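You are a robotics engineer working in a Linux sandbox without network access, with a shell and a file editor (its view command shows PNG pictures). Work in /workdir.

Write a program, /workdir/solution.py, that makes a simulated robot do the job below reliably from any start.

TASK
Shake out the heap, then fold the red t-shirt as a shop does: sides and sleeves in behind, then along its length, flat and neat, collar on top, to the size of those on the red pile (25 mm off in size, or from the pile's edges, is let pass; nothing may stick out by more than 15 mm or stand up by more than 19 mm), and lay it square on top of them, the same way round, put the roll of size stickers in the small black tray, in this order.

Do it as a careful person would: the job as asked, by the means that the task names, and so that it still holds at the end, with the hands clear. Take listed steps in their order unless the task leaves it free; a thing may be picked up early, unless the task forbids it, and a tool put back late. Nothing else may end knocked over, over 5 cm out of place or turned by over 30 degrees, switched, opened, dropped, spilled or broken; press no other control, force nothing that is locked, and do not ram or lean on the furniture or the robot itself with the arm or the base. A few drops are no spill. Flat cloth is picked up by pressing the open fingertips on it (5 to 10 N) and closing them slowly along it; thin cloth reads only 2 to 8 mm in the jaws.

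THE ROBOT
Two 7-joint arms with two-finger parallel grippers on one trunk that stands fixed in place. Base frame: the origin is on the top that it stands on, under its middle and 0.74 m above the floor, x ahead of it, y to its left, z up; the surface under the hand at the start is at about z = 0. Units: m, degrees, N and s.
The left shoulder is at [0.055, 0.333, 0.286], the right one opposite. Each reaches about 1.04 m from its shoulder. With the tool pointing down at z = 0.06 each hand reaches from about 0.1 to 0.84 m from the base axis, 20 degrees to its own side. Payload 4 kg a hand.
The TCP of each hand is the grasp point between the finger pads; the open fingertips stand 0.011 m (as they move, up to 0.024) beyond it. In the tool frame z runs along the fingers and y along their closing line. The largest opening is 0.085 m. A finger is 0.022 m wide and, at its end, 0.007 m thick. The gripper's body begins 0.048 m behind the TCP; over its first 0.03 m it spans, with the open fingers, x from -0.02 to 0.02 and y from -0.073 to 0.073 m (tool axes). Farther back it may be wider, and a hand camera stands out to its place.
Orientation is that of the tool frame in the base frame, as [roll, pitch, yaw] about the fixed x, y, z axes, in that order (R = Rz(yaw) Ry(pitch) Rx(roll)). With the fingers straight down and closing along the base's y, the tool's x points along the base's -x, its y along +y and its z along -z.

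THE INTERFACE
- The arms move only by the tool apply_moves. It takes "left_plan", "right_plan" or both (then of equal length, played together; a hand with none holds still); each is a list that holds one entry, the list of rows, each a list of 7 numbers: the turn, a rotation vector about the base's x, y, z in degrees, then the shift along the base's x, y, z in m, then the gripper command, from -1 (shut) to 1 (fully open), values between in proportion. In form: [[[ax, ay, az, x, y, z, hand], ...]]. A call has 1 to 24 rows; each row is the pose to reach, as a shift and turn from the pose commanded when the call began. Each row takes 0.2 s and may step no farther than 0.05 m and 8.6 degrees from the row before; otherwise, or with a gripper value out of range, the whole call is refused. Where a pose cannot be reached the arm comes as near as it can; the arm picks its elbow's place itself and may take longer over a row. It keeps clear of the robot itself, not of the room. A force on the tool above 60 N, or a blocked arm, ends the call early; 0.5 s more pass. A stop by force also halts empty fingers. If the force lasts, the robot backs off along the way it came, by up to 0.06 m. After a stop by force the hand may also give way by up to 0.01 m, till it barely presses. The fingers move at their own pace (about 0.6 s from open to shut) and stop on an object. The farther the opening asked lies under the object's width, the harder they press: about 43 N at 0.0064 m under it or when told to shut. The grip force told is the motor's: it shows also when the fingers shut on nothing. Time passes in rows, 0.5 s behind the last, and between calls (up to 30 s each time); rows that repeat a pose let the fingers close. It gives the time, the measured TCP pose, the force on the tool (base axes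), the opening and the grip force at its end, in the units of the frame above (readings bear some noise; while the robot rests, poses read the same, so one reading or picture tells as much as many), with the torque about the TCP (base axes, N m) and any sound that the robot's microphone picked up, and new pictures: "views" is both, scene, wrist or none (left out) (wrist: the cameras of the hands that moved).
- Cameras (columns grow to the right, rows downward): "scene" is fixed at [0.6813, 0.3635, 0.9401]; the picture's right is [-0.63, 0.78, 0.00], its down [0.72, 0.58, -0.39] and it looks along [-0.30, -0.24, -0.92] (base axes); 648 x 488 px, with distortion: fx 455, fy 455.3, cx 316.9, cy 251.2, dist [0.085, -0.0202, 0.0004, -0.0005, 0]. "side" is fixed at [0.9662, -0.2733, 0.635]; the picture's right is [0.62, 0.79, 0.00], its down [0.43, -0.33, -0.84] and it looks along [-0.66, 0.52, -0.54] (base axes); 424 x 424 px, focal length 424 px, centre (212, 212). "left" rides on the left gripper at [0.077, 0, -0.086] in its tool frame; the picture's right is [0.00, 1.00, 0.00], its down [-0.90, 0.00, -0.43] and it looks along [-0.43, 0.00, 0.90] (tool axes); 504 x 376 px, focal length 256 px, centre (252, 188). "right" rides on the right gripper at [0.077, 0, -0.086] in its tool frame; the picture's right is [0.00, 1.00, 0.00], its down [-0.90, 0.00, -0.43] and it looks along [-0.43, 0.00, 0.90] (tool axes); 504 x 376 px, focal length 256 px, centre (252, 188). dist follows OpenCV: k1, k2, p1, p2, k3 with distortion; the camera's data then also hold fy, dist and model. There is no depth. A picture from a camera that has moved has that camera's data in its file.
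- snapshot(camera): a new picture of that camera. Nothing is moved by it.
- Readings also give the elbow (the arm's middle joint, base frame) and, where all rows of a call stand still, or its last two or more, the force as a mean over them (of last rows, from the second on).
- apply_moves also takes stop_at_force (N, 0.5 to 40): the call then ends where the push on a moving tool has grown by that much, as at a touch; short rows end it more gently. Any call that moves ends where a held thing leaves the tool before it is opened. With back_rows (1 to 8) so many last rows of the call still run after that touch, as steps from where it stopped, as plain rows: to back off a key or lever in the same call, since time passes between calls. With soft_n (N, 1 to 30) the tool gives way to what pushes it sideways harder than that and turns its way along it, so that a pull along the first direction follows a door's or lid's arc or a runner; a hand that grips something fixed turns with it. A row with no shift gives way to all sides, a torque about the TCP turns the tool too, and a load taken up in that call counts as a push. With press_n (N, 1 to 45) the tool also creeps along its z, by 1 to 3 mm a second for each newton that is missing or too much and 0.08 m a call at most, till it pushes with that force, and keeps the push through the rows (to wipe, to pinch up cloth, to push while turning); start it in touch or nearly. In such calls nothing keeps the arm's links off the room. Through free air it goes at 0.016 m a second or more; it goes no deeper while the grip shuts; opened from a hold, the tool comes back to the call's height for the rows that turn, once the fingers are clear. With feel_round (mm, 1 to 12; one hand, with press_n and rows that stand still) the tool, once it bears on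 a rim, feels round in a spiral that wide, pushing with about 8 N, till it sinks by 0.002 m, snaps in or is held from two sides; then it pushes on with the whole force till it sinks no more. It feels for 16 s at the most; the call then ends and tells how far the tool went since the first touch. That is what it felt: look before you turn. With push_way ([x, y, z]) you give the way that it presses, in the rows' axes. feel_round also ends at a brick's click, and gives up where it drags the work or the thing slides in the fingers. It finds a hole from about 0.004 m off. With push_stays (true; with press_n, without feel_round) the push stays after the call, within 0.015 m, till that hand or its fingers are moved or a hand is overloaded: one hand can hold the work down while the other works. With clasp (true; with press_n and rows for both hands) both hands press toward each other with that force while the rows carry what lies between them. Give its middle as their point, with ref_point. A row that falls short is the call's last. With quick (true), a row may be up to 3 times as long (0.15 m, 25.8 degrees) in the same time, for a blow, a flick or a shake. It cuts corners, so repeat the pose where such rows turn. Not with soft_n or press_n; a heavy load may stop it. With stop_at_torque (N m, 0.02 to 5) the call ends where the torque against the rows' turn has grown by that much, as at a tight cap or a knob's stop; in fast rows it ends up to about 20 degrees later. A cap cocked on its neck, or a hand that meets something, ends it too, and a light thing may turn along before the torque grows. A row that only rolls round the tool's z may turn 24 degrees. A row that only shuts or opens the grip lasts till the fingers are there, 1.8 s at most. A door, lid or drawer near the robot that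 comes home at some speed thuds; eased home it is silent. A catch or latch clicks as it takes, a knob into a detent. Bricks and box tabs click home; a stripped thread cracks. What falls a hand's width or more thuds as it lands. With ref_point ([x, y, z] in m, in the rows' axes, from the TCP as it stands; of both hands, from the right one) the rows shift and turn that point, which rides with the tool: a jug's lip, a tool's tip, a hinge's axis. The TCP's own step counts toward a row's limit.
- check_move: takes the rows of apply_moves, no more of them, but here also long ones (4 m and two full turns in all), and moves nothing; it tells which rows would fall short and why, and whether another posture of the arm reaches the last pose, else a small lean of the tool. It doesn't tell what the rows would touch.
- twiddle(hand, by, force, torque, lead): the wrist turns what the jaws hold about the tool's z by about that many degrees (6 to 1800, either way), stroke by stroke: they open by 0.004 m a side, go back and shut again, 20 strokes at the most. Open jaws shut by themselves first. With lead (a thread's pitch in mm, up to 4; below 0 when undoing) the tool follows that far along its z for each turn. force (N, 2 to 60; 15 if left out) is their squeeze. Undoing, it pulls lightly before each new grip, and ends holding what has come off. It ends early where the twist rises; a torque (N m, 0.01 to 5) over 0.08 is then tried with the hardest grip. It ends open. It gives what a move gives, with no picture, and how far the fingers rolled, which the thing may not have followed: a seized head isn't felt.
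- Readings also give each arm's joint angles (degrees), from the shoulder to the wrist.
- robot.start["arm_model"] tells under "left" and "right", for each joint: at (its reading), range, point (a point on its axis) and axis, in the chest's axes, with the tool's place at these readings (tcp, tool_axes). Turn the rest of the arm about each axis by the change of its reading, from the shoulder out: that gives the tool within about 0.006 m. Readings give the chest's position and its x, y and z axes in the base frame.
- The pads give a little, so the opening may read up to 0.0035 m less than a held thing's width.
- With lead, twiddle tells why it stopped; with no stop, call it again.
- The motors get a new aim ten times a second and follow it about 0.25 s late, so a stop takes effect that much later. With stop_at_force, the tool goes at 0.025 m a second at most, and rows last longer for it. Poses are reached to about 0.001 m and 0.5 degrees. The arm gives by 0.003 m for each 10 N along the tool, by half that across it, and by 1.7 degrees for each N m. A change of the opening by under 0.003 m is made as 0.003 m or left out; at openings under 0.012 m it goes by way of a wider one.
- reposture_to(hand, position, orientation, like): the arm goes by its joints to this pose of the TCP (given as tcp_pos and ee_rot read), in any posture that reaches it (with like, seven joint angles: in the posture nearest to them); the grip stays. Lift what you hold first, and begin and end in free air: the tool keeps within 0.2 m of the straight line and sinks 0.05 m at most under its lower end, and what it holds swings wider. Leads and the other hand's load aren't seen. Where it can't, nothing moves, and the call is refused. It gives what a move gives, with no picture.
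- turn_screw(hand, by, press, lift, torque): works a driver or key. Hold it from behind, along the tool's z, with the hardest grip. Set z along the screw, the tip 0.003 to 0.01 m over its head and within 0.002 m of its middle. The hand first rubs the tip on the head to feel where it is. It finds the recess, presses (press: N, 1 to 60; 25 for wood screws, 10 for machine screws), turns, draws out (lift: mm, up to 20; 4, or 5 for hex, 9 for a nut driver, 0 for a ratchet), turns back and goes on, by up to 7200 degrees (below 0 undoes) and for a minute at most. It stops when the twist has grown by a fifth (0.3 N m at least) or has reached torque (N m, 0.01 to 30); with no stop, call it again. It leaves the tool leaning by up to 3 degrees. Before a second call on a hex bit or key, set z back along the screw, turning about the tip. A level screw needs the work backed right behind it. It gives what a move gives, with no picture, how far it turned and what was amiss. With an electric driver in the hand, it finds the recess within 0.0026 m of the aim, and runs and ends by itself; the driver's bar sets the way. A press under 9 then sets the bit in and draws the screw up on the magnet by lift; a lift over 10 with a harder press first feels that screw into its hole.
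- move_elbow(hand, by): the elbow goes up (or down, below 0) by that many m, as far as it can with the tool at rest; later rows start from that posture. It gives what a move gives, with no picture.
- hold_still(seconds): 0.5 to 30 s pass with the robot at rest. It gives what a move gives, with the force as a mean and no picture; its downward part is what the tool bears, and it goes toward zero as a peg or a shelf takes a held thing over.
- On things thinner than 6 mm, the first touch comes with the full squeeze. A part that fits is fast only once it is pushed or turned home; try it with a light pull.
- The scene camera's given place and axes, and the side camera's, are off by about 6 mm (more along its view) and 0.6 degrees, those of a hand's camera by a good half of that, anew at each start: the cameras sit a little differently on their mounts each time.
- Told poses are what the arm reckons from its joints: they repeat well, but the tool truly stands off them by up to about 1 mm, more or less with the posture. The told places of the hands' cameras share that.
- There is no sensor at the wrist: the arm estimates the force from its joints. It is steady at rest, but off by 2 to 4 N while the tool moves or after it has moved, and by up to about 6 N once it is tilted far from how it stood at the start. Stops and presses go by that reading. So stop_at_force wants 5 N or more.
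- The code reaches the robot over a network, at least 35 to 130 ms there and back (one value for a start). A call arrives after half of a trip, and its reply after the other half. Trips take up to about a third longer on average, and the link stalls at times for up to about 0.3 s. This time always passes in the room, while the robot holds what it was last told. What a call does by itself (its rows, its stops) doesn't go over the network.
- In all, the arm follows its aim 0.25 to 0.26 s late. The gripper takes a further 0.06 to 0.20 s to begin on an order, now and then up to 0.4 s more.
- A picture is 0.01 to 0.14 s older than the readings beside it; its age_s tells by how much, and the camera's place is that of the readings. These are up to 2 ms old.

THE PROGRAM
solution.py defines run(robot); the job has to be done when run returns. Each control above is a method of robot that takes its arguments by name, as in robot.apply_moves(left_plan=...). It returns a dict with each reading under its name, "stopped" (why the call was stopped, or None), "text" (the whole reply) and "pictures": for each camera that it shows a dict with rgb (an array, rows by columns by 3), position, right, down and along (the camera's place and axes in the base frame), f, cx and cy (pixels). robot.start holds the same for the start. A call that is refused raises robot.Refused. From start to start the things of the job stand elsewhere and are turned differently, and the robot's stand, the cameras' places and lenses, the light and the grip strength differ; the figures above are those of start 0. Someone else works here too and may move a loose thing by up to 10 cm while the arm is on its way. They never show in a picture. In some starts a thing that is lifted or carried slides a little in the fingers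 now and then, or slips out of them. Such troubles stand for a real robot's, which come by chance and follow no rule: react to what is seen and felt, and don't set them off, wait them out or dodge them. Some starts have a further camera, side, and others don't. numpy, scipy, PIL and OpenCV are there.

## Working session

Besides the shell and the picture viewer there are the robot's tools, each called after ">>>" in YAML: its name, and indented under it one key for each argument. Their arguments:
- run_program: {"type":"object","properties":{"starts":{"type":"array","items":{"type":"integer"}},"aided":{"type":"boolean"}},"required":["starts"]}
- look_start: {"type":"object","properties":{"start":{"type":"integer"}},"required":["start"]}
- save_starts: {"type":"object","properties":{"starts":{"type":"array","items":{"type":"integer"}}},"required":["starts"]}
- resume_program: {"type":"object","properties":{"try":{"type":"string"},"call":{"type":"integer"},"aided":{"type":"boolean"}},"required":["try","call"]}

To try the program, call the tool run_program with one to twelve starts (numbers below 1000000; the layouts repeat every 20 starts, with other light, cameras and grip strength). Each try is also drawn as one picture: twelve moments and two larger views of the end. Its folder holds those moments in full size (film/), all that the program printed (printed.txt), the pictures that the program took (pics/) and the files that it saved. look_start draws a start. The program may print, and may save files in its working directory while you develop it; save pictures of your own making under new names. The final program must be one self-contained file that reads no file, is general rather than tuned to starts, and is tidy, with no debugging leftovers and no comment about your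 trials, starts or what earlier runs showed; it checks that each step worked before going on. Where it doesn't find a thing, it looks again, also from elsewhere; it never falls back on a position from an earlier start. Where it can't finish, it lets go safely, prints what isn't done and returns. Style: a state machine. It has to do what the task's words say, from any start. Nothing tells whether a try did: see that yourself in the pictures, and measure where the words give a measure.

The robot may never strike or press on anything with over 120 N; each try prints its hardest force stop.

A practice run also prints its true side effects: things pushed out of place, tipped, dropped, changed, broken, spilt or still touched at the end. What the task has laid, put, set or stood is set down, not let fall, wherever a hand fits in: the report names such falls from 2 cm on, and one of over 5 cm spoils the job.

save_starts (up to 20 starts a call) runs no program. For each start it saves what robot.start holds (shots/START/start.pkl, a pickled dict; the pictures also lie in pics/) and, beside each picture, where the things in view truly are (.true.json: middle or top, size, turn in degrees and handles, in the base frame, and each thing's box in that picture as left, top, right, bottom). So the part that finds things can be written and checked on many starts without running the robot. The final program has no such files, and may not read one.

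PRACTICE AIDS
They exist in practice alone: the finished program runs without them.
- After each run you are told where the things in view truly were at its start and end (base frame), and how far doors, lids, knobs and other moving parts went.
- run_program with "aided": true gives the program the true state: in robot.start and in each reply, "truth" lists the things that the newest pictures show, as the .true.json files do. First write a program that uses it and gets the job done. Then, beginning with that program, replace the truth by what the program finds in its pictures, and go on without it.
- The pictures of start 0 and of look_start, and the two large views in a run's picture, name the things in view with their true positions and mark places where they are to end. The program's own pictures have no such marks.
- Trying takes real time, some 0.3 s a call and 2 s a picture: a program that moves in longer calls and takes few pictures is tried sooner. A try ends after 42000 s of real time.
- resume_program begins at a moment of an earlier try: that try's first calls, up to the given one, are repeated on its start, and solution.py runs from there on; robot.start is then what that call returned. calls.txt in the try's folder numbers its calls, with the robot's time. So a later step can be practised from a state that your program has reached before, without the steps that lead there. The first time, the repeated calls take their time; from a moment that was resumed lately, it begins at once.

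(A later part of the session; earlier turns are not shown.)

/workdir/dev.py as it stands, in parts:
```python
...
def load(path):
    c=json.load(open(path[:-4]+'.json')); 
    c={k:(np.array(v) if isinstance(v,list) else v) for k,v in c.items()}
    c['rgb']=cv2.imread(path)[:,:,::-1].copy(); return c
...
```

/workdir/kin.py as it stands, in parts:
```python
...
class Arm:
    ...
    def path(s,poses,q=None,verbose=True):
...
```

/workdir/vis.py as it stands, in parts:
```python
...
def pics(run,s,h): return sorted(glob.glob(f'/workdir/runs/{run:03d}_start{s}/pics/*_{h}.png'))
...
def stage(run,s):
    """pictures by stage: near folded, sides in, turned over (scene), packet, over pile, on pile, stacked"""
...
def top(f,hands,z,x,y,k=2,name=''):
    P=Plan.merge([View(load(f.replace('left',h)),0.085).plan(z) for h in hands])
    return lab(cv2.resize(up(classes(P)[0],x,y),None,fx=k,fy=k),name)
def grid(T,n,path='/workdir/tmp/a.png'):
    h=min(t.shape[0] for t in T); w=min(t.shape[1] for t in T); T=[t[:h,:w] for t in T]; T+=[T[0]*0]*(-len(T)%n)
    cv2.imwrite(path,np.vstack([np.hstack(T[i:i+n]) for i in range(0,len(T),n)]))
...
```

```bash
cd /workdir && cat src/70_fold.py src/80_stack.py
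```

```text
    # ---- folding

    def near_line(self):
        """Where the side nearest to the robot is to be folded."""
        return float(np.clip(self.table_edge - 0.53, 0.225, 0.26))

    def turn_over(self):
        """Lift by shoulder and hem, so that the sleeve drops behind, and draw the shirt onto its front."""
        near = self.near_line() + 0.04
        side = self.pile.corners()[np.argsort(-self.pile.corners()[:, 1])[:2]]
        side = side[np.argsort(side[:, 0])]
        y = np.interp([near + 0.02, near + 0.2], side[:, 0], side[:, 1]).max()
        y += np.clip((self.basket[1] - y - HEM[0]) / 2.5, 0.015, 0.035) + SHOULDER_GRIP
        span = 0.618

        def station(x, z, slack=0.0, ahead=0.0):
            return {'left': to([x - ahead, y + span - slack / 2, z + 0.08], 90), 'right': to([x, y + slack / 2, z], self.shoulder_yaw)}

        right, left = self.arms.tip('right'), self.arms.tip('left')
        inward = 0.02 * unit(above(left - right, 0))
        self.carry([{'left': to(above(left - inward, 0.22)), 'right': to(above(right + inward, 0.2))},
                    station(self.table_edge - 0.15, 0.58, 0.03), station(self.table_edge - 0.1, 0.6)], 0.35)
        show(self.arms, 'tent')
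        self.check_hold(HANDS, 'gather')
        far = self.table_edge + 0.04
        self.carry([station(far - 0.1, 0.53), station(far - 0.14, 0.6), station(far, 0.57)], 0.5)
        self.carry([station(far, 0.40), station(far - 0.25, 0.2, ahead=0.01), station(near + 0.08, 0.05, ahead=0.02),
                    station(near + 0.03, 0.014, ahead=0.02), station(near, 0.008, ahead=0.02)], 0.24)
        show(self.arms, 'on its front')
        self.check_hold(HANDS, 'gather')
        self.move({'left': [to([near + 0.02, y + span, 0.07]), to([near + VARIANT.get('corner', 0.055), y + span, 0.016])]}, 0.15)
        self.let_go(['left'])
        self.frame = Box([near + self.half_width() - 0.01, y - SHOULDER_GRIP], [0, 1], 0, 0)
        return 'fold_near'

    def fold_near(self):
        """Take the hem where it is folded, let the near side hang straight, and lay the fold down taut."""
        frame = self.frame
        view, = self.look(left=[to(above(self.arms.tip('left'), 0.2)), peer('left', frame.at(0.6, 0.0), 0.45, 180)])
        cloth = Cloth([view], self.bench())
        end = Box(frame.at(HEM[0] - 0.1, 0.0), frame.way, 0.2, 2 * self.half_width())
        side, hem = end.edge(cloth.mask, cloth.seen, 1, 1, 0.08), end.edge(cloth.mask, cloth.seen, 0, 1, 0.06)
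        show(self.arms, 'corner over')
        if min(len(side), len(hem)) < 8:
            raise Trouble('the hem is not seen', 'gather')
        corner = end.at(np.median(hem[-8:, 1]) - 0.024, np.median(side[-6:, 1]))
        log('hem fold', corner, side[::4, 1], hem[::4, 1], 'far', cloth.tip(frame.way - normal(frame.way)))
        self.take_edges({'left': corner}, -normal(frame.way), 0.006, {'left': 90})
        near, (left, right) = self.near_line(), (self.arms.tip(h) for h in HANDS)
        span = np.linalg.norm(left - right) + 0.002

        def station(x, z):
            return {'left': to([x, right[1] + span, z], 90), 'right': to([x, right[1], z])}

        self.carry([station(right[0] + 0.08, 0.09), station(near + 0.34, 0.3)], 0.3)
        self.carry([station(near + 0.33, 0.27), station(near + 0.34, 0.31)] * 2, 0.4)
        show(self.arms, 'hung')
        self.check_hold(HANDS, 'gather')
        self.carry([station(near + 0.075, 0.05), station(near + 0.025, 0.014), station(near, 0.008)], 0.2)
        show(self.arms, 'laid again')
        self.let_go(HANDS, away=0.006 * normal(frame.way), smooth=VARIANT.get('smooth'))
        self.frame = Box([near + self.half_width() - 0.01, frame.middle[1]], frame.way, 0, 0)
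        return 'fold_far'

    def see_shirt(self, across=-0.08):
        """Look at the whole length of the shirt."""
        ways = {h: [to(above(self.arms.tip(h), max(0.2, self.arms.tip(h)[2]))),
                    to(above(self.frame.at(0.35 + 0.24 * SIDE[h], across), 0.42), 270 * SIDE[h], WIDE)] for h in HANDS}
        return Cloth(self.look(**ways), self.bench())

    def pull_sleeve_in(self, over):
        """Draw the far sleeve, which hangs over the table's edge by so much, onto the table."""
        across = CUFF_TOP[1] - over - 0.025
        place = self.frame.at(np.interp(across, [SEAM[1], CUFF_TOP[1]], [SEAM[0], CUFF_TOP[0]]) + 0.04, -across)
        yaw, lean = stance('right', above(place, 0.003), heading(self.frame.way))
        self.move({'right': to(above(place, 0.2), yaw, 0.03, lean)}, FAST)
        self.pinch({'right': (place, yaw, lean)}, 0.03)
        pull = (over + 0.025) * normal(self.frame.way)
        self.move({'right': [to(above(place + 0.4 * pull, 0.03)), to(above(place + pull, 0.016))]}, 0.15)
        self.let_go(['right'])

    def fold_far(self):
        """Fold the far side and its sleeve over onto the back."""
        cloth, half = self.see_shirt(), self.half_width()
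        show(self.arms, 'near folded')
        shape = np.vstack([trace(NECK[:3], 1), trace(NECK + [SEAM, CUFF_TOP, CUFF_LOW, ARMPIT, HEM, (HEM[0], 0.0)], -1)])
        frame, miss = cloth.fit(shape, self.frame, 0.06, 10)
        edge = Box(frame.at(0.36, 0), frame.way, 0.7, 2 * half).edge(cloth.mask, cloth.seen, 1, 1, 0.09)
        log('far fit', frame.middle, heading(frame.way), miss, 'near edge', edge[::3, 1])
        if miss > 0.012 or len(edge) < 10:
            raise Trouble('the shirt does not lie flat', 'gather')
        slope, offset = np.polyfit(edge[:, 0] + 0.36, edge[:, 1], 1)
        strip = Box(frame.at(0, offset - half), along(heading(frame.way) + np.degrees(slope)), 0, 0)
        self.frame, inward = frame, normal(strip.way)
        cuff = frame.at(CUFF_TOP[0], -CUFF_TOP[1])
        over = cuff[0] - self.table_edge
        if over > 0.004:
            self.pull_sleeve_in(over)
            cloth = self.see_shirt()
            show(self.arms, 'pulled in')
        corner = cloth.tip(strip.way - inward, frame.at(HEM[0], -HEM[1]), 0.07)
        tip = cloth.tip(-inward - 0.3 * strip.way, cuff, 0.18)
        if corner is None or tip is None:
            raise Trouble('the far corners are not seen', 'gather')
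        places = {'left': corner - 0.016 * strip.way + 0.016 * inward, 'right': tip + 0.006 * strip.way + 0.018 * inward}
        grips = {'left': (places['left'], *stance('left', above(places['left'], 0.003), heading(inward), 90)),
                 'right': (places['right'], *stance('right', above(places['right'], 0.003), heading(strip.way)))}
        log('far grips', grips, 'tip', tip, 'cuff', cuff, 'strip', strip.middle, heading(strip.way))
        self.move({h: to(above(p, 0.2), yaw, 0.03, lean) for h, (p, yaw, lean) in grips.items()}, FAST)
        self.pinch(grips, 0.03, anchor=inward)
        self.check_hold(HANDS, 'fold_far')
        flat = {'left': self.arms.tip('left')[:2], 'right': places['right'] + (cuff - tip) * (over > 0.004)}
        ways = {}
        for hand, taken_up in (('left', 0.004), ('right', 0.045)):
            down, across = strip.local(flat[hand])
            flap = -half - across - taken_up
            ways[hand] = [to(above(strip.at(down, share * flap - half), 0.018 + up * flap)) for share, up in ARCH]
        self.move(ways, 0.2)
        show(self.arms, 'far over')
        held = [self.holds(h) for h in HANDS]
        self.let_go(HANDS, away=0.01 * inward)
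        if not all(held):
            raise Trouble('the far side slipped from the fingers', 'fold_far')
        self.frame = strip
        return 'fold_length'

    def fold_length(self):
        """Lift the collar end by the shoulders and turn it over onto the hem."""
        cloth = self.see_shirt(0.0)
        show(self.arms, 'sides in')
        strip = Box(self.frame.at(HEM[0] / 2, 0), self.frame.way, HEM[0], 2 * self.half_width()).fitted(cloth.mask, cloth.seen)
        if strip is None:
            raise Trouble('the folded sides are not seen', 'gather')
        top = strip.edge(cloth.mask, cloth.seen, 0, -1, 0.06)
        log('strip', strip.middle, heading(strip.way), strip.length, strip.width, 'top', top[::3, 1],
            'near', strip.edge(cloth.mask, cloth.seen, 1, 1)[::3, 1], 'far', strip.edge(cloth.mask, cloth.seen, 1, -1)[::3, 1])
        frame = Box(strip.at(-strip.length / 2, 0), strip.way, 0, 0)
        sides = {h: -SIDE[h] * (strip.width / 2 - 0.028) for h in HANDS}
        shoulders = {h: strip.at(-np.interp(sides[h], top[:, 0], top[:, 1]), sides[h]) for h in HANDS}
        self.take_edges(shoulders, frame.way, 0.007, leans=APART)
        held_at = {h: frame.local(self.arms.tip(h)[:2])[0] for h in HANDS}
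        fold = self.pile.length + 0.015
        drag = np.clip(frame.at(2 * fold - 0.06, 0)[1] - 0.24, 0.06, frame.at(fold, 0)[1] - self.pile_side() - 0.06)
        log('held at', held_at, 'fold', fold, 'drag', drag)

        def station(share, z, moved=drag):
            apart = np.clip(0.33 - share / 1.5, 0, 1)
            return {h: to(above(frame.at(fold + share * (fold - held_at[h]) - moved, sides[h]), z), lean=apart * APART[h]) for h in HANDS}

        self.carry([station(-1, 0.07, 0.0), station(-1, 0.07, drag - 0.04)], 0.2)
        show(self.arms, 'dragged')
        self.check_hold(HANDS, 'fold_length')
        high = VARIANT.get('arch', 1.0) * (fold - 0.06)
        self.carry([station(share, max(0.016 + up * high, 0.08 * (share < 0))) for share, up in ARCH], 0.22, views='both')
        show(self.arms, 'turned over')
        held = [self.holds(h) for h in HANDS]
        self.let_go(HANDS, away=0.01 * frame.way, smooth=VARIANT.get('smooth'))
        if not all(held):
            raise Trouble('the collar end slipped from the fingers', 'gather')
        self.packet = Box(frame.at(1.5 * fold - drag, 0), -frame.way, fold, strip.width)
        return 'stack'

    # ---- onto the pile

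    def see_packet(self):
        """The folded shirt on the table, seen by the left camera from straight above."""
        lifted = {h: to(above(self.arms.tip(h), max(0.2, self.arms.tip(h)[2]))) for h in HANDS}
        view, _ = self.look(left=[lifted['left'], peer('left', self.packet.middle, 0.55, 180)],
                            right=[lifted['right'], to([0.36, -0.4, 0.35], -180, WIDE)])
        cloth = Cloth([view], self.bench(), 0.01)
        packet = self.packet.fitted(cloth.mask, cloth.seen)
        found = find_print(cloth.plan, cloth.mask)
        if packet is None or found is None:
            raise Trouble('the folded shirt is not seen', 'gather')
        log('packet', packet.middle, heading(packet.way), packet.length, packet.width, 'sun', packet.local(found[0]), heading(found[1]))
        for axis in (0, 1):
            for sign in (-1, 1):
                log('   edge', axis, sign, packet.edge(cloth.mask, cloth.seen, axis, sign)[::3, 1])
        return packet

    def stack(self):
        """Lift the folded shirt by its fold and draw it onto the pile, collar first."""
        packet, pile = self.see_packet(), self.pile
        show(self.arms, 'folded')
        sides = {h: SIDE[h] * (packet.width / 2 - 0.03) for h in HANDS}
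        self.take_edges({h: packet.at(packet.length / 2, sides[h]) for h in HANDS}, -packet.way, 0.012, {h: 170 * SIDE[h] for h in HANDS}, APART)
        inset = packet.length / 2 - np.mean([packet.local(self.arms.tip(h)[:2])[0] for h in HANDS])
        yaws = {h: self.arms.state(h)[3] for h in HANDS}
        hang, turn = packet.length - inset, wrap(heading(pile.way) - heading(packet.way), 90)

        def station(middle, z, share, back=0.0):
            across = normal(along(heading(packet.way) + share * turn))
            return {h: to(above(middle + sides[h] * across, z), min(yaws[h] + share * turn, 280 - back),
                          lean=(1 - share) * APART[h] - back * pile.way) for h in HANDS}

        begin, end = packet.at(packet.length / 2 - inset, 0), pile.at(packet.length / 2 - 0.005 - inset, 0)
        first = end - (hang + 0.03) * pile.way
        first = first + max(0.0, 0.165 - (first + sides['left'] * normal(pile.way))[0]) * pile.way
        top = PILE_TOP + hang + 0.04
        log('stack', inset, turn, first, end)
        self.carry([station(begin - 0.08 * packet.way, 0.17, 0), station(begin - 0.2 * packet.way, top, 0)], 0.24)
        self.check_hold(HANDS, 'stack')
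        start = begin - 0.2 * packet.way
        self.carry([station(start + u * (first - start), top, u, 30 * u ** 2) for u in np.linspace(0.2, 1, 5)], 0.2, views='both')
        show(self.arms, 'over the pile')
        self.check_hold(HANDS, 'gather')
        self.carry([station(first + 0.02 * pile.way, top - 0.03, 1, 30), station(end - 0.075 * pile.way, PILE_TOP + 0.075, 1),
                    station(end - 0.02 * pile.way, PILE_TOP + 0.028, 1), station(end, PILE_TOP + 0.016, 1)], 0.2, views='both')
        show(self.arms, 'on the pile')
        self.let_go(HANDS, away=0.01 * pile.way)
        return 'inspect'

    def inspect(self):
        lifted = {h: to(above(self.arms.tip(h), 0.25)) for h in HANDS}
        self.move({'left': [lifted['left'], to([0.45, self.pile.middle[1] + 0.5, 0.3], 270, WIDE)], 'right': [lifted['right'], to()]}, FAST)
        view, _ = self.look(right=peer('right', self.pile.middle, 0.585, -270), left=to(), hide_pile=False)
        box = find_pile(view)
        show(self.arms, 'stacked')
        log('result', box and (self.pile.local(box.middle), heading(box.way) - heading(self.pile.way), box.length, box.width))
        self.look(right=to(above(self.pile.at(0, -0.05), 0.22), -180, WIDE, (0, 0)), hide_pile=False)
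        self.move({'right': to([0.4, -0.4, 0.35], -180)}, FAST)
        return 'return_tray'
```

```bash
cd /workdir && cat src/20_vision.py src/30_things.py src/40_cloth.py
```

```text
# ---------------------------------------------------------------- seeing

CELL = 0.0025
GRID_X, GRID_Y = np.meshgrid(np.arange(0.0, 1.0, CELL), np.arange(-0.85, 1.05, CELL), indexing='ij')
GRID = np.stack([GRID_X, GRID_Y], -1)
PILE_TOP, TRAY_SIZE, TRAY_TOP, ROLL_SIZE, ROLL_TOP, BASKET_TOP = 0.039, 0.11, 0.025, 0.052, 0.028, 0.10


def cells(points):
    """Row and column of places on the table, as fractions."""
    return (np.asarray(points)[..., :2] - GRID[0, 0]) / CELL


def sample(layer, points):
    at = np.moveaxis(cells(points), -1, 0)
    return ndimage.map_coordinates(layer.astype(np.float32, copy=False), at, order=1, mode='nearest')


def disc(radius):
    n = 2 * int(round(radius / CELL)) + 1
    return cv2.getStructuringElement(cv2.MORPH_ELLIPSE, (n, n))


def morph(mask, operation, radius):
    return cv2.morphologyEx(mask.astype(np.uint8), operation, disc(radius)) > 0


def polygon(points):
    mask = np.zeros(GRID_X.shape, np.uint8)
    cv2.fillPoly(mask, [np.round(cells(points)[:, ::-1]).astype(np.int32)], 1)
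    return mask > 0


def blobs(mask, least_area):
    """The connected parts of a mask, largest first."""
    count, labels, stats, _ = cv2.connectedComponentsWithStats(mask.astype(np.uint8))
    order = sorted(range(1, count), key=lambda i: -stats[i, 4])
    return [labels == i for i in order if stats[i, 4] * CELL ** 2 >= least_area]


def outline(mask):
    found, _ = cv2.findContours(mask.astype(np.uint8), cv2.RETR_EXTERNAL, cv2.CHAIN_APPROX_NONE)
    return np.vstack(found)[:, 0, ::-1] * CELL + GRID[0, 0] if found else np.zeros((0, 2))


def filled(mask):
    found, _ = cv2.findContours(mask.astype(np.uint8), cv2.RETR_EXTERNAL, cv2.CHAIN_APPROX_SIMPLE)
    return cv2.drawContours(np.zeros(mask.shape, np.uint8), found, -1, 1, -1) > 0


def area(mask):
    return float(mask.sum()) * CELL ** 2


class View:
    """One picture of a hand's camera, its colours told against the table's."""

    def __init__(self, picture, gap):
        self.origin = np.array(picture['position'], float)
        self.axes = np.array([picture['right'], picture['down'], picture['along']], float)
        self.focal, self.middle = picture['f'], np.array([picture['cx'], picture['cy']], float)
        rgb = cv2.GaussianBlur(np.asarray(picture['rgb'], np.float32), (0, 0), 0.6) + 6
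        row, column = np.indices(rgb.shape[:2])
        ahead, aside = (row - self.middle[1]) / self.focal, np.abs(column - self.middle[0]) / self.focal
        clear = (ahead < 0.09) | ((gap > 0.08) & ((ahead < 0.14) | ((aside < 0.3) & (ahead < 0.62))))
        tone = self.tones(rgb)
        wood = clear & (np.abs(tone[..., 0] - 0.2) < 0.2) & (np.abs(tone[..., 1] - 0.35) < 0.22) & (rgb[..., 1] > 60)
        table = np.median(rgb[wood], axis=0) if wood.sum() > 500 else np.array([160.0, 130.0, 95.0])
        self.image = np.dstack([rgb / table, clear]).astype(np.float32)

    @staticmethod
    def tones(rgb):
        """Red over green, green over blue, and brightness, as logarithms."""
        r, g, b = np.moveaxis(np.log(np.maximum(rgb, 1e-3)), -1, 0)
        return np.stack([r - g, g - b, g], -1)

    def pixels(self, points):
        local = (np.asarray(points) - self.origin) @ self.axes.T
        return self.middle + self.focal * local[..., :2] / np.maximum(local[..., 2:], 1e-3)

    def shadow(self, points, z=0.0):
        """Where points in the air seem to lie on the level z."""
        rays = np.asarray(points) - self.origin
        return (self.origin + rays * ((z - self.origin[2]) / np.minimum(rays[:, 2], -0.01))[:, None])[:, :2]

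    def hide(self, points, radius=0.0):
        """Blind the view to all that the hull of these points covers."""
        depth = (np.asarray(points) - self.origin) @ self.axes[2]
        front = depth > 0.03
        rim = np.array([along(a) for a in range(0, 360, 45)])
        spots = self.pixels(np.asarray(points)[front])[:, None] + (self.focal * radius / depth[front])[:, None, None] * rim
        if front.any():
            clear = np.ascontiguousarray(self.image[..., 3])
            cv2.fillConvexPoly(clear, cv2.convexHull(np.clip(spots, -5000, 5000).reshape(-1, 2).astype(np.int32)), 0)
            self.image[..., 3] = clear

    def plan(self, z=0.0):
        """The picture as it looks from straight above, if all in it lay at the level z."""
        at = self.pixels(np.dstack([GRID, np.full(GRID_X.shape, z)])).astype(np.float32)
        image = cv2.remap(self.image, at[..., 0], at[..., 1], cv2.INTER_LINEAR)
        slant = np.linalg.norm(GRID - self.origin[:2], axis=-1) / (self.origin[2] - z)
        return Plan(image[..., :3], (image[..., 3] > 0.99) & (slant < 1.6), slant)


class Plan:
    """A map of the table: which cells are seen, and their kinds of colour."""

    def __init__(self, colour, seen, slant):
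        self.colour, self.seen, self.slant = colour, seen, slant
        warm, yellow, light = np.moveaxis(View.tones(colour), -1, 0)
        self.red = seen & (warm > 0.33) & (yellow < 0.25)
        self.yellow = seen & (((yellow > 0.4) & (light > -0.3)) | ((yellow > 0.17) & (light > 0.1)))
        self.teal = seen & (warm < -0.5)
        grey = seen & (warm < 0.2) & (warm + yellow < -0.24)
        self.dark = ((grey & (light < -0.1)) | (seen & (light < -1.05))) & ~self.teal & ~self.red
        self.white = seen & (colour[..., 2] > 1.3) & (colour[..., 0] > 1.0) & (yellow < 0)

    @staticmethod
    def merge(plans):
        """Each cell from the view that sees it most nearly from above."""
        slants = np.array([np.where(p.seen, p.slant, np.inf) for p in plans])
        colour = np.take_along_axis(np.array([p.colour for p in plans]), slants.argmin(0)[None, ..., None], 0)[0]
        return Plan(colour, np.isfinite(slants.min(0)), slants.min(0))

    def cloth(self):
        """All that is red shirt, with its print."""
        red = morph(self.red, cv2.MORPH_OPEN, CELL)
        near = cv2.distanceTransform((~red).astype(np.uint8), cv2.DIST_L2, 3) * CELL < 0.12
        inked = (self.yellow | self.teal | self.dark) & near
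        parts = blobs(morph(red | inked, cv2.MORPH_CLOSE, 0.005), 0.0004)
        return filled(sum((p for p in parts if area(p & red) > 0.15 * area(p)), np.zeros(red.shape, int)) > 0)


class Box:
    """A rectangle on the table: its middle, the way from its collar to its foot, its length and width."""

    def __init__(self, middle, way, length, width):
        self.middle, self.way, self.length, self.width = np.asarray(middle), np.asarray(way), length, width

    @staticmethod
    def around(mask, way):
        """The rectangle that a mask fills, its length as near to way as can be."""
        points = GRID[mask]
        turn = cv2.minAreaRect(outline(mask).astype(np.float32))[2]
        way = along(wrap(turn, heading(way), 90))
        frame = np.array([way, normal(way)])
        low, high = np.percentile(points @ frame.T, [0.3, 99.7], axis=0)
        return Box((low + high) / 2 @ frame, way, *(high - low + CELL))

    def at(self, down, across):
        return self.middle + down * self.way + across * normal(self.way)

    def local(self, points):
        return (np.asarray(points) - self.middle) @ np.array([self.way, normal(self.way)]).T

    def corners(self, margin=0.0):
        return np.array([self.at(a * (self.length / 2 + margin), b * (self.width / 2 + margin))
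                         for a, b in ((-1, -1), (-1, 1), (1, 1), (1, -1))])

    def edge(self, mask, seen, axis, sign, reach=0.05):
        """Where the mask ends along one side: rows of (place along that side, distance from the middle)."""
        half = np.array([self.length, self.width]) / 2
        places, depths = np.linspace(-0.8, 0.8, 25) * half[1 - axis], half[axis] + np.arange(-reach, reach, 0.001)
        local = np.zeros((len(places), len(depths), 2))
        local[..., axis], local[..., 1 - axis] = sign * depths, places[:, None]
        points = self.middle + local @ np.array([self.way, normal(self.way)])
        outside = sample(mask, points) < 0.5
        first = outside.argmax(1)
        good = (first > 0) & (sample(seen, points[np.arange(len(places)), np.minimum(first + 4, len(depths) - 1)]) > 0.9)
        return np.c_[places, depths[first]][good]

    def fitted(self, mask, seen):
        """This box set on the mask's straight sides and foot and on its collar's peaks; None if they are not seen."""
        box = self
        for _ in range(3):
            edges = {(axis, sign): box.edge(mask, seen, axis, sign) for axis in (0, 1) for sign in (-1, 1)}
            if min(len(e) for e in edges.values()) < 6:
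                return None
            slopes = [(1 if axis else -1) * sign * (e[6:, 1] - e[:-6, 1]) / (e[6:, 0] - e[:-6, 0])
                      for (axis, sign), e in edges.items() if (axis, sign) != (0, -1)]
            collar, foot = np.percentile(edges[0, -1][:, 1], 92), np.median(edges[0, 1][:, 1])
            right, left = np.median(edges[1, -1][:, 1]), np.median(edges[1, 1][:, 1])
            way = along(heading(box.way) + np.degrees(np.median(np.concatenate(slopes + [[0.0]]))))
            box = Box(box.at((foot - collar) / 2, (left - right) / 2), way, collar + foot, left + right)
        return box


def find_roll(view):
    """The middle of the white ring with its dark core."""
    plan = view.plan(ROLL_TOP)
    blue = np.where(plan.seen, np.log(np.maximum(plan.colour[..., 2], 1e-3)), 0).astype(np.float32)
    radius = np.hypot(*(np.indices((37, 37)) - 18)) * CELL

    def mean(layer, inner, outer):
        ring = ((radius >= inner) & (radius <= outer)).astype(np.float32)
        return cv2.filter2D(layer, -1, ring / ring.sum())

    ring = mean(blue, 0.015, 0.024)
    spread = np.sqrt(np.maximum(mean(blue ** 2, 0.015, 0.024) - ring ** 2, 0))
    score = np.minimum(ring - mean(blue, 0, 0.009), ring - mean(blue, 0.034, 0.043)) - spread
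    score[(mean(plan.seen.astype(np.float32), 0, 0.03) < 0.98) | (ring < 0.15)] = 0
    best = np.unravel_index(score.argmax(), score.shape)
    if score[best] < 0.2:
        return None
    near = (np.linalg.norm(GRID - GRID[best], axis=-1) < 0.012) & (score > 0.7 * score[best])
    return GRID[near].mean(0)


def find_tray(view):
    plan = view.plan(TRAY_TOP - 0.005)
    for part in blobs(filled(morph(plan.dark, cv2.MORPH_CLOSE, 0.005)), 0.006):
        part = morph(part, cv2.MORPH_OPEN, 0.01)
        if part.any() and plan.seen[morph(part, cv2.MORPH_DILATE, 0.005)].all():
            box = Box.around(part, [1, 0])
            square = abs(box.length - TRAY_SIZE) < 0.018 and abs(box.width - TRAY_SIZE) < 0.018
            if square and area(part) > 0.85 * box.length * box.width:
                return box
    return None


def find_basket(view, tray):
    """The basket's corner nearest to the work: its far and its right edge."""
    plan = view.plan(BASKET_TOP)
    solid = filled(morph(morph(plan.dark | plan.red, cv2.MORPH_CLOSE, 0.005), cv2.MORPH_OPEN, 0.005))
    beyond = (GRID_Y > tray.middle[1] - 0.05) & (GRID_X > 0.15) & (GRID_X < tray.middle[0] + 0.2)
    rim = view.shadow([above(p, TRAY_TOP) for p in tray.corners(0.015)], BASKET_TOP)
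    parts = blobs(solid & beyond & ~polygon(rim), 0.01)
    if not parts:
        return None
    points = GRID[parts[0]]
    right = np.percentile(points[:, 1], 0.5)
    return np.array([np.percentile(points[points[:, 1] < right + 0.08, 0], 99.5), right])


def find_table_edge(view):
    """How far ahead the table ends: the first line across the view at which the colour jumps."""
    plan = view.plan(0.0)
    tones = cv2.blur(View.tones(plan.colour), (9, 1))
    jump = np.linalg.norm(tones[4:] - tones[:-4], axis=-1)
    bare = plan.seen & ~np.roll(plan.dark | plan.red, 3, axis=0)
    usable = plan.seen[4:] & bare[:-4] & (np.abs(GRID_Y[4:] - view.origin[1]) < 0.3)
    level = np.array([np.percentile(j[u], 35) if u.sum() > 60 else 0 for j, u in zip(jump, usable)])
    level[GRID_X[4:, 0] < 0.56] = 0
    if level.max() < 0.06:
        return None
    first = int(np.argmax(level > max(0.06, 0.3 * level.max())))
    return GRID_X[first + 2 + level[first:first + 5].argmax(), 0]


def find_print(plan, region=True):
    """The middle of the print's sun and the way to it from the lettering, which lies toward the collar."""
    for sun in blobs(plan.yellow & region, 0.0025):
        middle = GRID[sun].mean(0)
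        letters = plan.white & morph(plan.red, cv2.MORPH_CLOSE, 0.03) & (np.linalg.norm(GRID - middle, axis=-1) < 0.135)
        if area(letters) > 0.0006:
            return middle, unit(middle - GRID[letters].mean(0))
    return None


def find_pile(view):
    """The top one of the folded shirts."""
    plan = view.plan(PILE_TOP)
    found = find_print(plan)
    if found is None:
        return None
    return Box(found[0] - 0.075 * found[1], found[1], 0.36, 0.28).fitted(plan.cloth(), plan.seen)


# The flat shirt, as (down from the collar's peaks, across from the middle).
NECK = [(0.025, 0.0), (0.019, 0.042), (0.0, 0.076), (0.013, 0.094)]
SEAM, CUFF_TOP, CUFF_LOW, ARMPIT, HEM = (0.056, 0.218), (0.155, 0.384), (0.278, 0.31), (0.263, 0.257), (0.672, 0.252)
LETTERS_DOWN, SUN_DOWN = 0.172, 0.252


def trace(corners, side=1, step=0.01):
    """Evenly spaced points along a line through corners, on one side of the shirt."""
    corners = np.array(corners) * [1, side]
    way = np.r_[0, np.cumsum(np.linalg.norm(np.diff(corners, axis=0), axis=1))]
    at = np.arange(0, way[-1], step)
    return np.c_[np.interp(at, way, corners[:, 0]), np.interp(at, way, corners[:, 1])]


def frame_through(marks, places):
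    """The shirt's frame that puts two of its points on two places, as well as can be."""
    marks, places = np.array(marks), np.array(places)[:, :2]
    way = along(heading(places[1] - places[0]) - heading(marks[1] - marks[0]))
    return Box(places.mean(0) - marks.mean(0) @ np.array([way, normal(way)]), way, 0, 0)


class Cloth:
    """The loose shirt as some views show it within a region of the table."""

    def __init__(self, views, region, z=0.003):
        plans = [view.plan(z) for view in views]
        for plan in plans:
            plan.seen &= region
        self.plan = Plan.merge(plans)
        self.seen = self.plan.seen
        parts = blobs(self.plan.cloth(), 0.003)
        self.mask = parts[0] if parts else np.zeros_like(self.seen)
        for plan in plans:
            self.mask &= ~plan.seen | morph(plan.cloth(), cv2.MORPH_DILATE, 0.005)
        self.sure = morph(self.seen, cv2.MORPH_ERODE, 0.0075)
        rim = outline(self.mask)
        self.rim = rim[sample(self.sure, rim) > 0.5]
        marks = np.ones(self.mask.shape, np.uint8)
        marks[tuple(np.round(cells(self.rim)).astype(int).T)] = 0
        self.to_rim = cv2.distanceTransform(marks, cv2.DIST_L2, 5) * CELL

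    def fit(self, shape, guess, shift, turn):
        """Lay an outline on the cloth's rim, near a guess. Gives the frame and the mean miss."""
        costs = np.where(self.sure, np.minimum(self.to_rim, 0.025), 0.01).astype(np.float32)
        pivot = shape.mean(0)
        centre, angle = guess.at(*pivot), heading(guess.way)
        for count in (10, 3, 3):
            steps = np.linspace(-1, 1, 2 * count + 1)
            shifts = np.stack(np.meshgrid(steps, steps), -1).reshape(-1, 2) * shift + centre
            angles = angle + turn * np.linspace(-1, 1, min(2 * count + 1, 13))
            misses = np.array([sample(costs, shifts[:, None] + (shape - pivot) @ np.array([along(a), along(a + 90)])).mean(1)
                               for a in angles])
            i, j = np.unravel_index(misses.argmin(), misses.shape)
            centre, angle, shift, turn = shifts[j], angles[i], 1.2 * shift / count, turn / 4
        frame = Box(centre - pivot @ np.array([along(angle), along(angle + 90)]), along(angle), 0, 0)
        return frame, float(misses.min())

    def tip(self, way, near=None, reach=1.0):
        """The point of the rim farthest along way (within reach of near); None if there is no rim."""
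        rim = self.rim if near is None else self.rim[np.linalg.norm(self.rim - near, axis=1) < reach]
        if len(rim) == 0:
            return None
        lead = rim @ unit(way)
        best = rim[lead.argmax()]
        return rim[(lead > lead.max() - 0.003) & (np.linalg.norm(rim - best, axis=1) < 0.02)].mean(0)

    def inward(self, point, radius=0.04):
        """The way from a point of the rim into the cloth."""
        close = self.mask & (np.linalg.norm(GRID - point, axis=-1) < radius)
        return unit(GRID[close].mean(0) - point) if close.any() else np.zeros(2)

    def lobes(self):
        """The bits that stand out from a heap, those that stand out most first."""
        middle = GRID[self.mask].mean(0)
        reach = np.linalg.norm(self.rim - middle, axis=1)
        tips = []
        for i in np.argsort(-reach):
            if all(np.linalg.norm(self.rim[i] - tip) > 0.07 for tip in tips):
                tips.append(self.rim[i])
        return tips

    def shows_letters(self, frame):
        patch = polygon([frame.at(LETTERS_DOWN + a, b) for a, b in ((-0.04, -0.1), (-0.04, 0.1), (0.04, 0.1), (0.04, -0.1))])
        return area(self.plan.white & self.mask & patch) > 0.0005
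```

```bash
cd /workdir && for s in 0 1 4 5 6 11 12 18; do echo "== $s"; grep -E "^found|^hem fold|^edge grips|^pinched|^hung|^strip|^held at|^packet" runs/007_start$s/log.txt | grep -A3 -E "^found|^hem fold" | grep -E "^found|^hem fold|^edge grips|^pinched" | tail -n +1 | cut -c1-190 | sed -n '1p;4,7p'; done
```

```text
== 0
found [0.482, 0.349] [0.486, -0.401] 0.442 0.351 0.275 [0.512, 0.5] 0.778
pinched t=128.6 real=3962 ('l', [0.259, 0.364, 0.039], [-0.9, 0.1, -0.1], 0.004, -52) ('r', [0.565, -0.134, 0.002], [0.0, -0.6, 6.3], 0.0032, 15) 
hem fold [0.285, 0.412] [0.137, 0.134, 0.132, 0.134, 0.134, 0.132, 0.132] [0.091, 0.091, 0.091, 0.091, 0.091, 0.101, 0.096] far [0.596, 0.432]
edge grips {'left': (array([0.293     , 0.41241549]), 90.0, array([-3.6739404e-16, -6.0000000e+00]))} 0.045 0.03
pinched t=163.0 real=5727 ('l', [0.315, 0.411, 0.005], [-2.8, 0.1, 7.1], 0.004, 22) ('r', [0.288, -0.18, 0.009], [3.2, 0.4, 1.5], 0.0032, 14) 
== 1
found [0.526, 0.446] [0.535, -0.311] -2.374 0.349 0.272 [0.518, 0.605] 0.775
pinched t=124.6 real=3866 ('l', [0.253, 0.455, 0.049], [0.3, 0.0, -0.1], 0.0036, -23) ('r', [0.516, -0.052, 0.003], [-1.1, 0.9, 6.9], 0.0036, 11) 
hem fold [0.278, 0.514] [0.132, 0.132, 0.132, 0.135, 0.135, 0.135, 0.135] [0.093, 0.093, 0.09, 0.09, 0.09, 0.12, 0.1] far [0.594, 0.533]
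edge grips {'left': (array([0.2855    , 0.51431287]), 90.0, array([0., 0.]))} 0.045 0.03
pinched t=153.2 real=5525 ('l', [0.308, 0.514, 0.005], [-2.5, 0.8, 8.7], 0.0033, 4) ('r', [0.284, -0.084, 0.012], [1.2, 0.5, 1.7], 0.0033, 16) 
== 4
found [0.373, 0.249] [0.34, -0.464] 5.008 0.349 0.273 [0.405, 0.405] 0.672
pinched t=127.3 real=4178 ('l', [0.24, 0.312, 0.042], [1.6, 0.1, 0.9], 0.0036, -35) ('r', [0.504, -0.197, 0.002], [1.4, 0.2, 7.3], 0.0036, 2) 
hem fold [0.261, 0.367] [0.133, 0.133, 0.131, 0.128, 0.131, 0.133, 0.133] [0.099, 0.101, 0.101, 0.101, 0.104, 0.126, 0.111] far [0.574, 0.372]
edge grips {'left': (array([0.2835    , 0.36669254]), 90.0, array([-1.07156595e-15, -1.75000000e+01]))} 0.035 0.04
pinched t=157.0 real=5794 ('l', [0.3, 0.365, 0.005], [-1.3, 0.0, 9.5], 0.0072, 132) ('r', [0.266, -0.246, 0.009], [0.9, 0.8, 0.8], 0.0036, 8) 
== 5
found [0.53, 0.547] [0.521, -0.219] 1.672 0.353 0.277 [0.518, 0.7] 0.78
pinched t=125.7 real=3912 ('l', [0.262, 0.553, 0.03], [0.8, -0.2, 3.7], 0.0031, -22) ('r', [0.582, 0.063, 0.002], [-2.6, 0.1, 6.6], 0.0059, -17) 
hem fold [0.273, 0.595] [0.15, 0.148, 0.15, 0.148, 0.145, 0.148, 0.148] [0.091, 0.091, 0.089, 0.086, 0.086, 0.104, 0.094] far [0.599, 0.618]
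edge grips {'left': (array([0.2805    , 0.59532718]), 90.0, array([0., 0.]))} 0.045 0.03
pinched t=151.6 real=5283 ('l', [0.303, 0.596, 0.005], [-4.4, 3.0, 6.7], 0.0016, -34) ('r', [0.291, 0.003, 0.008], [0.0, 0.9, 0.6], 0.0035, -8) 
== 6
found [0.497, 0.359] [0.467, -0.411] -9.311 0.354 0.277 [0.515, 0.502] 0.782
pinched t=125.6 real=3798 ('l', [0.266, 0.381, 0.026], [-0.8, -1.2, 0.2], 0.0051, -36) ('r', [0.539, -0.124, 0.003], [-0.8, -2.6, 7.3], 0.0032, 18) 
hem fold [0.277, 0.428] [0.143, 0.145, 0.143, 0.143, 0.145, 0.145, 0.148] [0.1, 0.098, 0.095, 0.095, 0.093, 0.107, 0.095] far [0.604, 0.46]
edge grips {'left': (array([0.2995    , 0.42773302]), 90.0, array([-3.061617e-17, -5.000000e-01]))} 0.035 0.04
pinched t=154.0 real=5459 ('l', [0.317, 0.428, 0.005], [-2.5, 0.1, 6.5], 0.0024, 21) ('r', [0.292, -0.167, 0.01], [0.2, -2.1, 0.6], 0.0032, 18) 
== 11
found [0.477, 0.311] [0.388, -0.461] -4.73 0.353 0.276 [0.468, 0.452] 0.73
pinched t=138.5 real=4899 ('l', [0.241, 0.316, 0.04], [-0.2, -0.1, 0.0], 0.0044, -35) ('r', [0.488, -0.193, 0.002], [-0.4, 1.5, 6.5], 0.006, 4) 
hem fold [0.273, 0.367] [0.145, 0.147, 0.144, 0.139, 0.132, 0.125, 0.116] [0.076, 0.076, 0.078, 0.081, 0.088, 0.113, 0.086] far [0.571, 0.365]
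edge grips {'left': (array([0.2755    , 0.36687316]), 90.0, array([-1.2246468e-15, -2.0000000e+01]))} 0.04 0.022
pinched t=168.7 real=6215 ('l', [0.294, 0.365, 0.007], [-1.7, 0.2, 7.8], 0.002, 132) ('r', [0.265, -0.228, 0.009], [0.2, 0.1, 1.4], 0.0036, 9) 
== 12
found [0.413, 0.342] [0.409, -0.452] 2.576 0.353 0.276 [0.413, 0.5] 0.675
pinched t=131.4 real=3683 ('l', [0.239, 0.318, 0.041], [-0.9, 0.7, 0.0], 0.004, -26) ('r', [0.526, -0.192, 0.003], [-2.4, 0.6, 6.8], 0.0032, 6) 
hem fold [0.272, 0.372] [0.132, 0.131, 0.132, 0.129, 0.127, 0.124, 0.119] [0.096, 0.096, 0.096, 0.096, 0.099, 0.099, 0.101] far [0.574, 0.388]
edge grips {'left': (array([0.2795    , 0.37183765]), 90.0, array([-1.10218212e-15, -1.80000000e+01]))} 0.045 0.03
pinched t=160.6 real=5538 ('l', [0.3, 0.369, 0.006], [-2.5, 1.2, 7.1], 0.0032, 133) ('r', [0.266, -0.227, 0.009], [0.8, 0.1, 1.4], 0.0027, 10) 
== 18
found [0.378, 0.352] [0.351, -0.447] 5.007 0.35 0.273 [0.413, 0.502] 0.675
pinched t=128.3 real=4741 ('l', [0.24, 0.33, 0.042], [0.8, -0.7, -0.6], 0.0044, -37) ('r', [0.51, -0.156, 0.003], [-0.6, -0.5, 7.0], 0.006, 6) 
hem fold [0.256, 0.38] [0.148, 0.143, 0.141, 0.138, 0.138, 0.136, 0.138] [0.102, 0.102, 0.099, 0.097, 0.097, 0.097, 0.097] far [0.571, 0.41]
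edge grips {'left': (array([0.2585    , 0.38038479]), 90.0, array([-1.34711148e-15, -2.20000000e+01]))} 0.04 0.022
pinched t=156.7 real=6124 ('l', [0.277, 0.379, 0.008], [-2.5, -0.4, 6.7], 0.0, 127) ('r', [0.266, -0.215, 0.008], [0.0, 1.7, 4.0], 0.0032, 10) 
```

```bash
cd /workdir && cat sh.py && cat vis.py | head -70 && ls runs/007_start0/pics | tr '\n' ' ' | cut -c1-1500
```

```text
"""sh.py RUN STAGE [starts]: sheet of top views"""
from vis import *
run,what=int(sys.argv[1]),sys.argv[2]; T=[]
for s in (map(int,sys.argv[3:]) if len(sys.argv)>3 else runs(run)):
    f=stage(run,s).get(what)
    if not f: continue
    l,r=load(f)['position'],load(f.replace('left','right'))['position']
    if what in('near','strip'): c=(l[1]+r[1])/2; T.append(top(f,HANDS,0.004,(0.16,0.8 if what=='near' else 0.58),(c-0.4,c+0.4),1.45,str(s))); n=3
    if what=='packet': T.append(top(f,['left'],0.01,(0.17,0.6),(l[1]-0.25,l[1]+0.25),1.75,str(s))); n=4
    if what=='stacked':
        L=[x for x in open(f'runs/{run:03d}_start{s}/log.txt') if x.startswith('found')][0]; p=[float(x) for x in re.findall(r'-?\d+\.\d+',L)][2:4]
        T.append(top(f,['right'],0.05,(p[0]-0.25,p[0]+0.24),(p[1]-0.22,p[1]+0.22),2,str(s))); n=4
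grid(T,n)
import sys,time,re,ast,warnings; warnings.simplefilter('ignore')
from dev import *
for f in sorted(glob.glob('/workdir/src/[1-4]*.py')): exec(open(f).read())
def classes(plan):
    im=np.clip(plan.colour*[150,125,95],0,255).astype(np.uint8); c=im.copy()//2
    for m,col in((plan.red,(255,0,0)),(plan.yellow,(255,255,0)),(plan.teal,(0,255,255)),(plan.dark,(0,0,255)),(plan.white,(255,255,255))): c[m]=col
    c[~plan.seen]//=3
    return im,c
def up(im,x=(0.0,1.0),y=(-0.85,1.05)):
    a=np.round(cells([[x[0],y[0]],[x[1],y[1]]])).astype(int); return np.ascontiguousarray(im[a[0,0]:a[1,0],a[0,1]:a[1,1]][::-1,::-1,::-1])
def pics(run,s,h): return sorted(glob.glob(f'/workdir/runs/{run:03d}_start{s}/pics/*_{h}.png'))
def pair(run,s,k,x=(0.1,0.85),y=None,z=0.005):
    """merged top view of the k-th reply that has both hand cameras"""
    F=[f for f in pics(run,s,'left') if os.path.exists(f.replace('left','right'))]
    P=Plan.merge([View(load(F[k].replace('left',h)),0.085).plan(z) for h in HANDS]); c=(load(F[k])['position'][1]+load(F[k].replace('left','right'))['position'][1])/2
    return lab(up(classes(P)[0],x,y or (c-0.44,c+0.44)),f'{s} {F[k][-12:-9]}')
def pairs(run,s): return [f for f in pics(run,s,'left') if os.path.exists(f.replace('left','right'))]
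def stage(run,s):
    """pictures by stage: near folded, sides in, turned over (scene), packet, over pile, on pile, stacked"""
    out={}; F=pairs(run,s); P={f:(load(f),load(f.replace('left','right'))) for f in F}
    looks=[f for f in F[4:] if all(0.5<p['position'][2]<0.56 for p in P[f]) and int(f[-12:-9])>55 and not os.path.exists(f.replace('left','scene'))]
    sc=[f for f in F if os.path.exists(f.replace('left','scene')) and int(f[-12:-9])>55]
    before=[f for f in looks if not sc or f<sc[0]]
    if before: out['near']=before[0]
    if len(before)>1: out['strip']=before[-1]
    if sc: out['turned']=sc[0]; out['packet']=[f for f in F if f>sc[0]][0]
    if len(sc)>2: out['over'],out['on']=sc[1:3]; out['stacked']=[f for f in F if f>sc[2]][0]
    return out
def top(f,hands,z,x,y,k=2,name=''):
    P=Plan.merge([View(load(f.replace('left',h)),0.085).plan(z) for h in hands])
    return lab(cv2.resize(up(classes(P)[0],x,y),None,fx=k,fy=k),name)
def grid(T,n,path='/workdir/tmp/a.png'):
    h=min(t.shape[0] for t in T); w=min(t.shape[1] for t in T); T=[t[:h,:w] for t in T]; T+=[T[0]*0]*(-len(T)%n)
    cv2.imwrite(path,np.vstack([np.hstack(T[i:i+n]) for i in range(0,len(T),n)]))
def runs(run): return sorted(int(d.split('start')[1]) for d in glob.glob(f'/workdir/runs/{run:03d}_start*'))
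000_left.json 000_left.png 000_right.json 000_right.png 000_scene.json 000_scene.png 000_side.json 000_side.png 005_left.json 005_left.png 005_right.json 005_right.png 006_left.json 006_left.png 006_right.json 006_right.png 010_left.json 010_left.png 012_left.json 012_left.png 019_left.json 019_left.png 020_left.json 020_left.png 026_left.json 026_left.png 026_right.json 026_right.png 027_left.json 027_left.png 027_right.json 027_right.png 028_left.json 028_left.png 028_right.json 028_right.png 031_right.json 031_right.png 041_left.json 041_left.png 043_left.json 043_left.png 055_right.json 055_right.png 058_right.json 058_right.png 069_left.json 069_left.png 082_left.json 082_left.png 082_right.json 082_right.png 092_left.json 092_left.png 092_right.json 092_right.png 099_left.json 099_left.png 099_right.json 099_right.png 099_scene.json 099_scene.png 101_left.json 101_left.png 101_right.json 101_right.png 108_left.json 108_left.png 108_right.json 108_right.png 108_scene.json 108_scene.png 109_left.json 109_left.png 109_right.json 109_right.png 109_scene.json 109_scene.png 112_left.json 112_left.png 112_right.json 112_right.png 115_right.json 115_right.png 117_left.json 117_left.png 118_left.json 118_left.png 120_left.json 120_left.png 122_left.json 122_left.png 126_left.json 126_left.png 127_left.json 127_left.png 129_left.json 129_left.png 
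```

```bash
cd /workdir && cat > tmp/b1.py <<'E'
import sys; sys.path.insert(0,'/workdir')
from vis import *
T=[]
for s in (0,5,6,12,18,11):
    st=stage(7,s); F=[f for f in pics(7,s,'left') if f<st['near']]; f=F[-1]
    y=load(f)['position'][1]
    T.append(top(f,['left'],0.004,(0.16,0.8),(y-0.25,y+0.2),2,str(s)))
grid(T,3)
E
python3 tmp/b1.py
```

```text
(no output)
```

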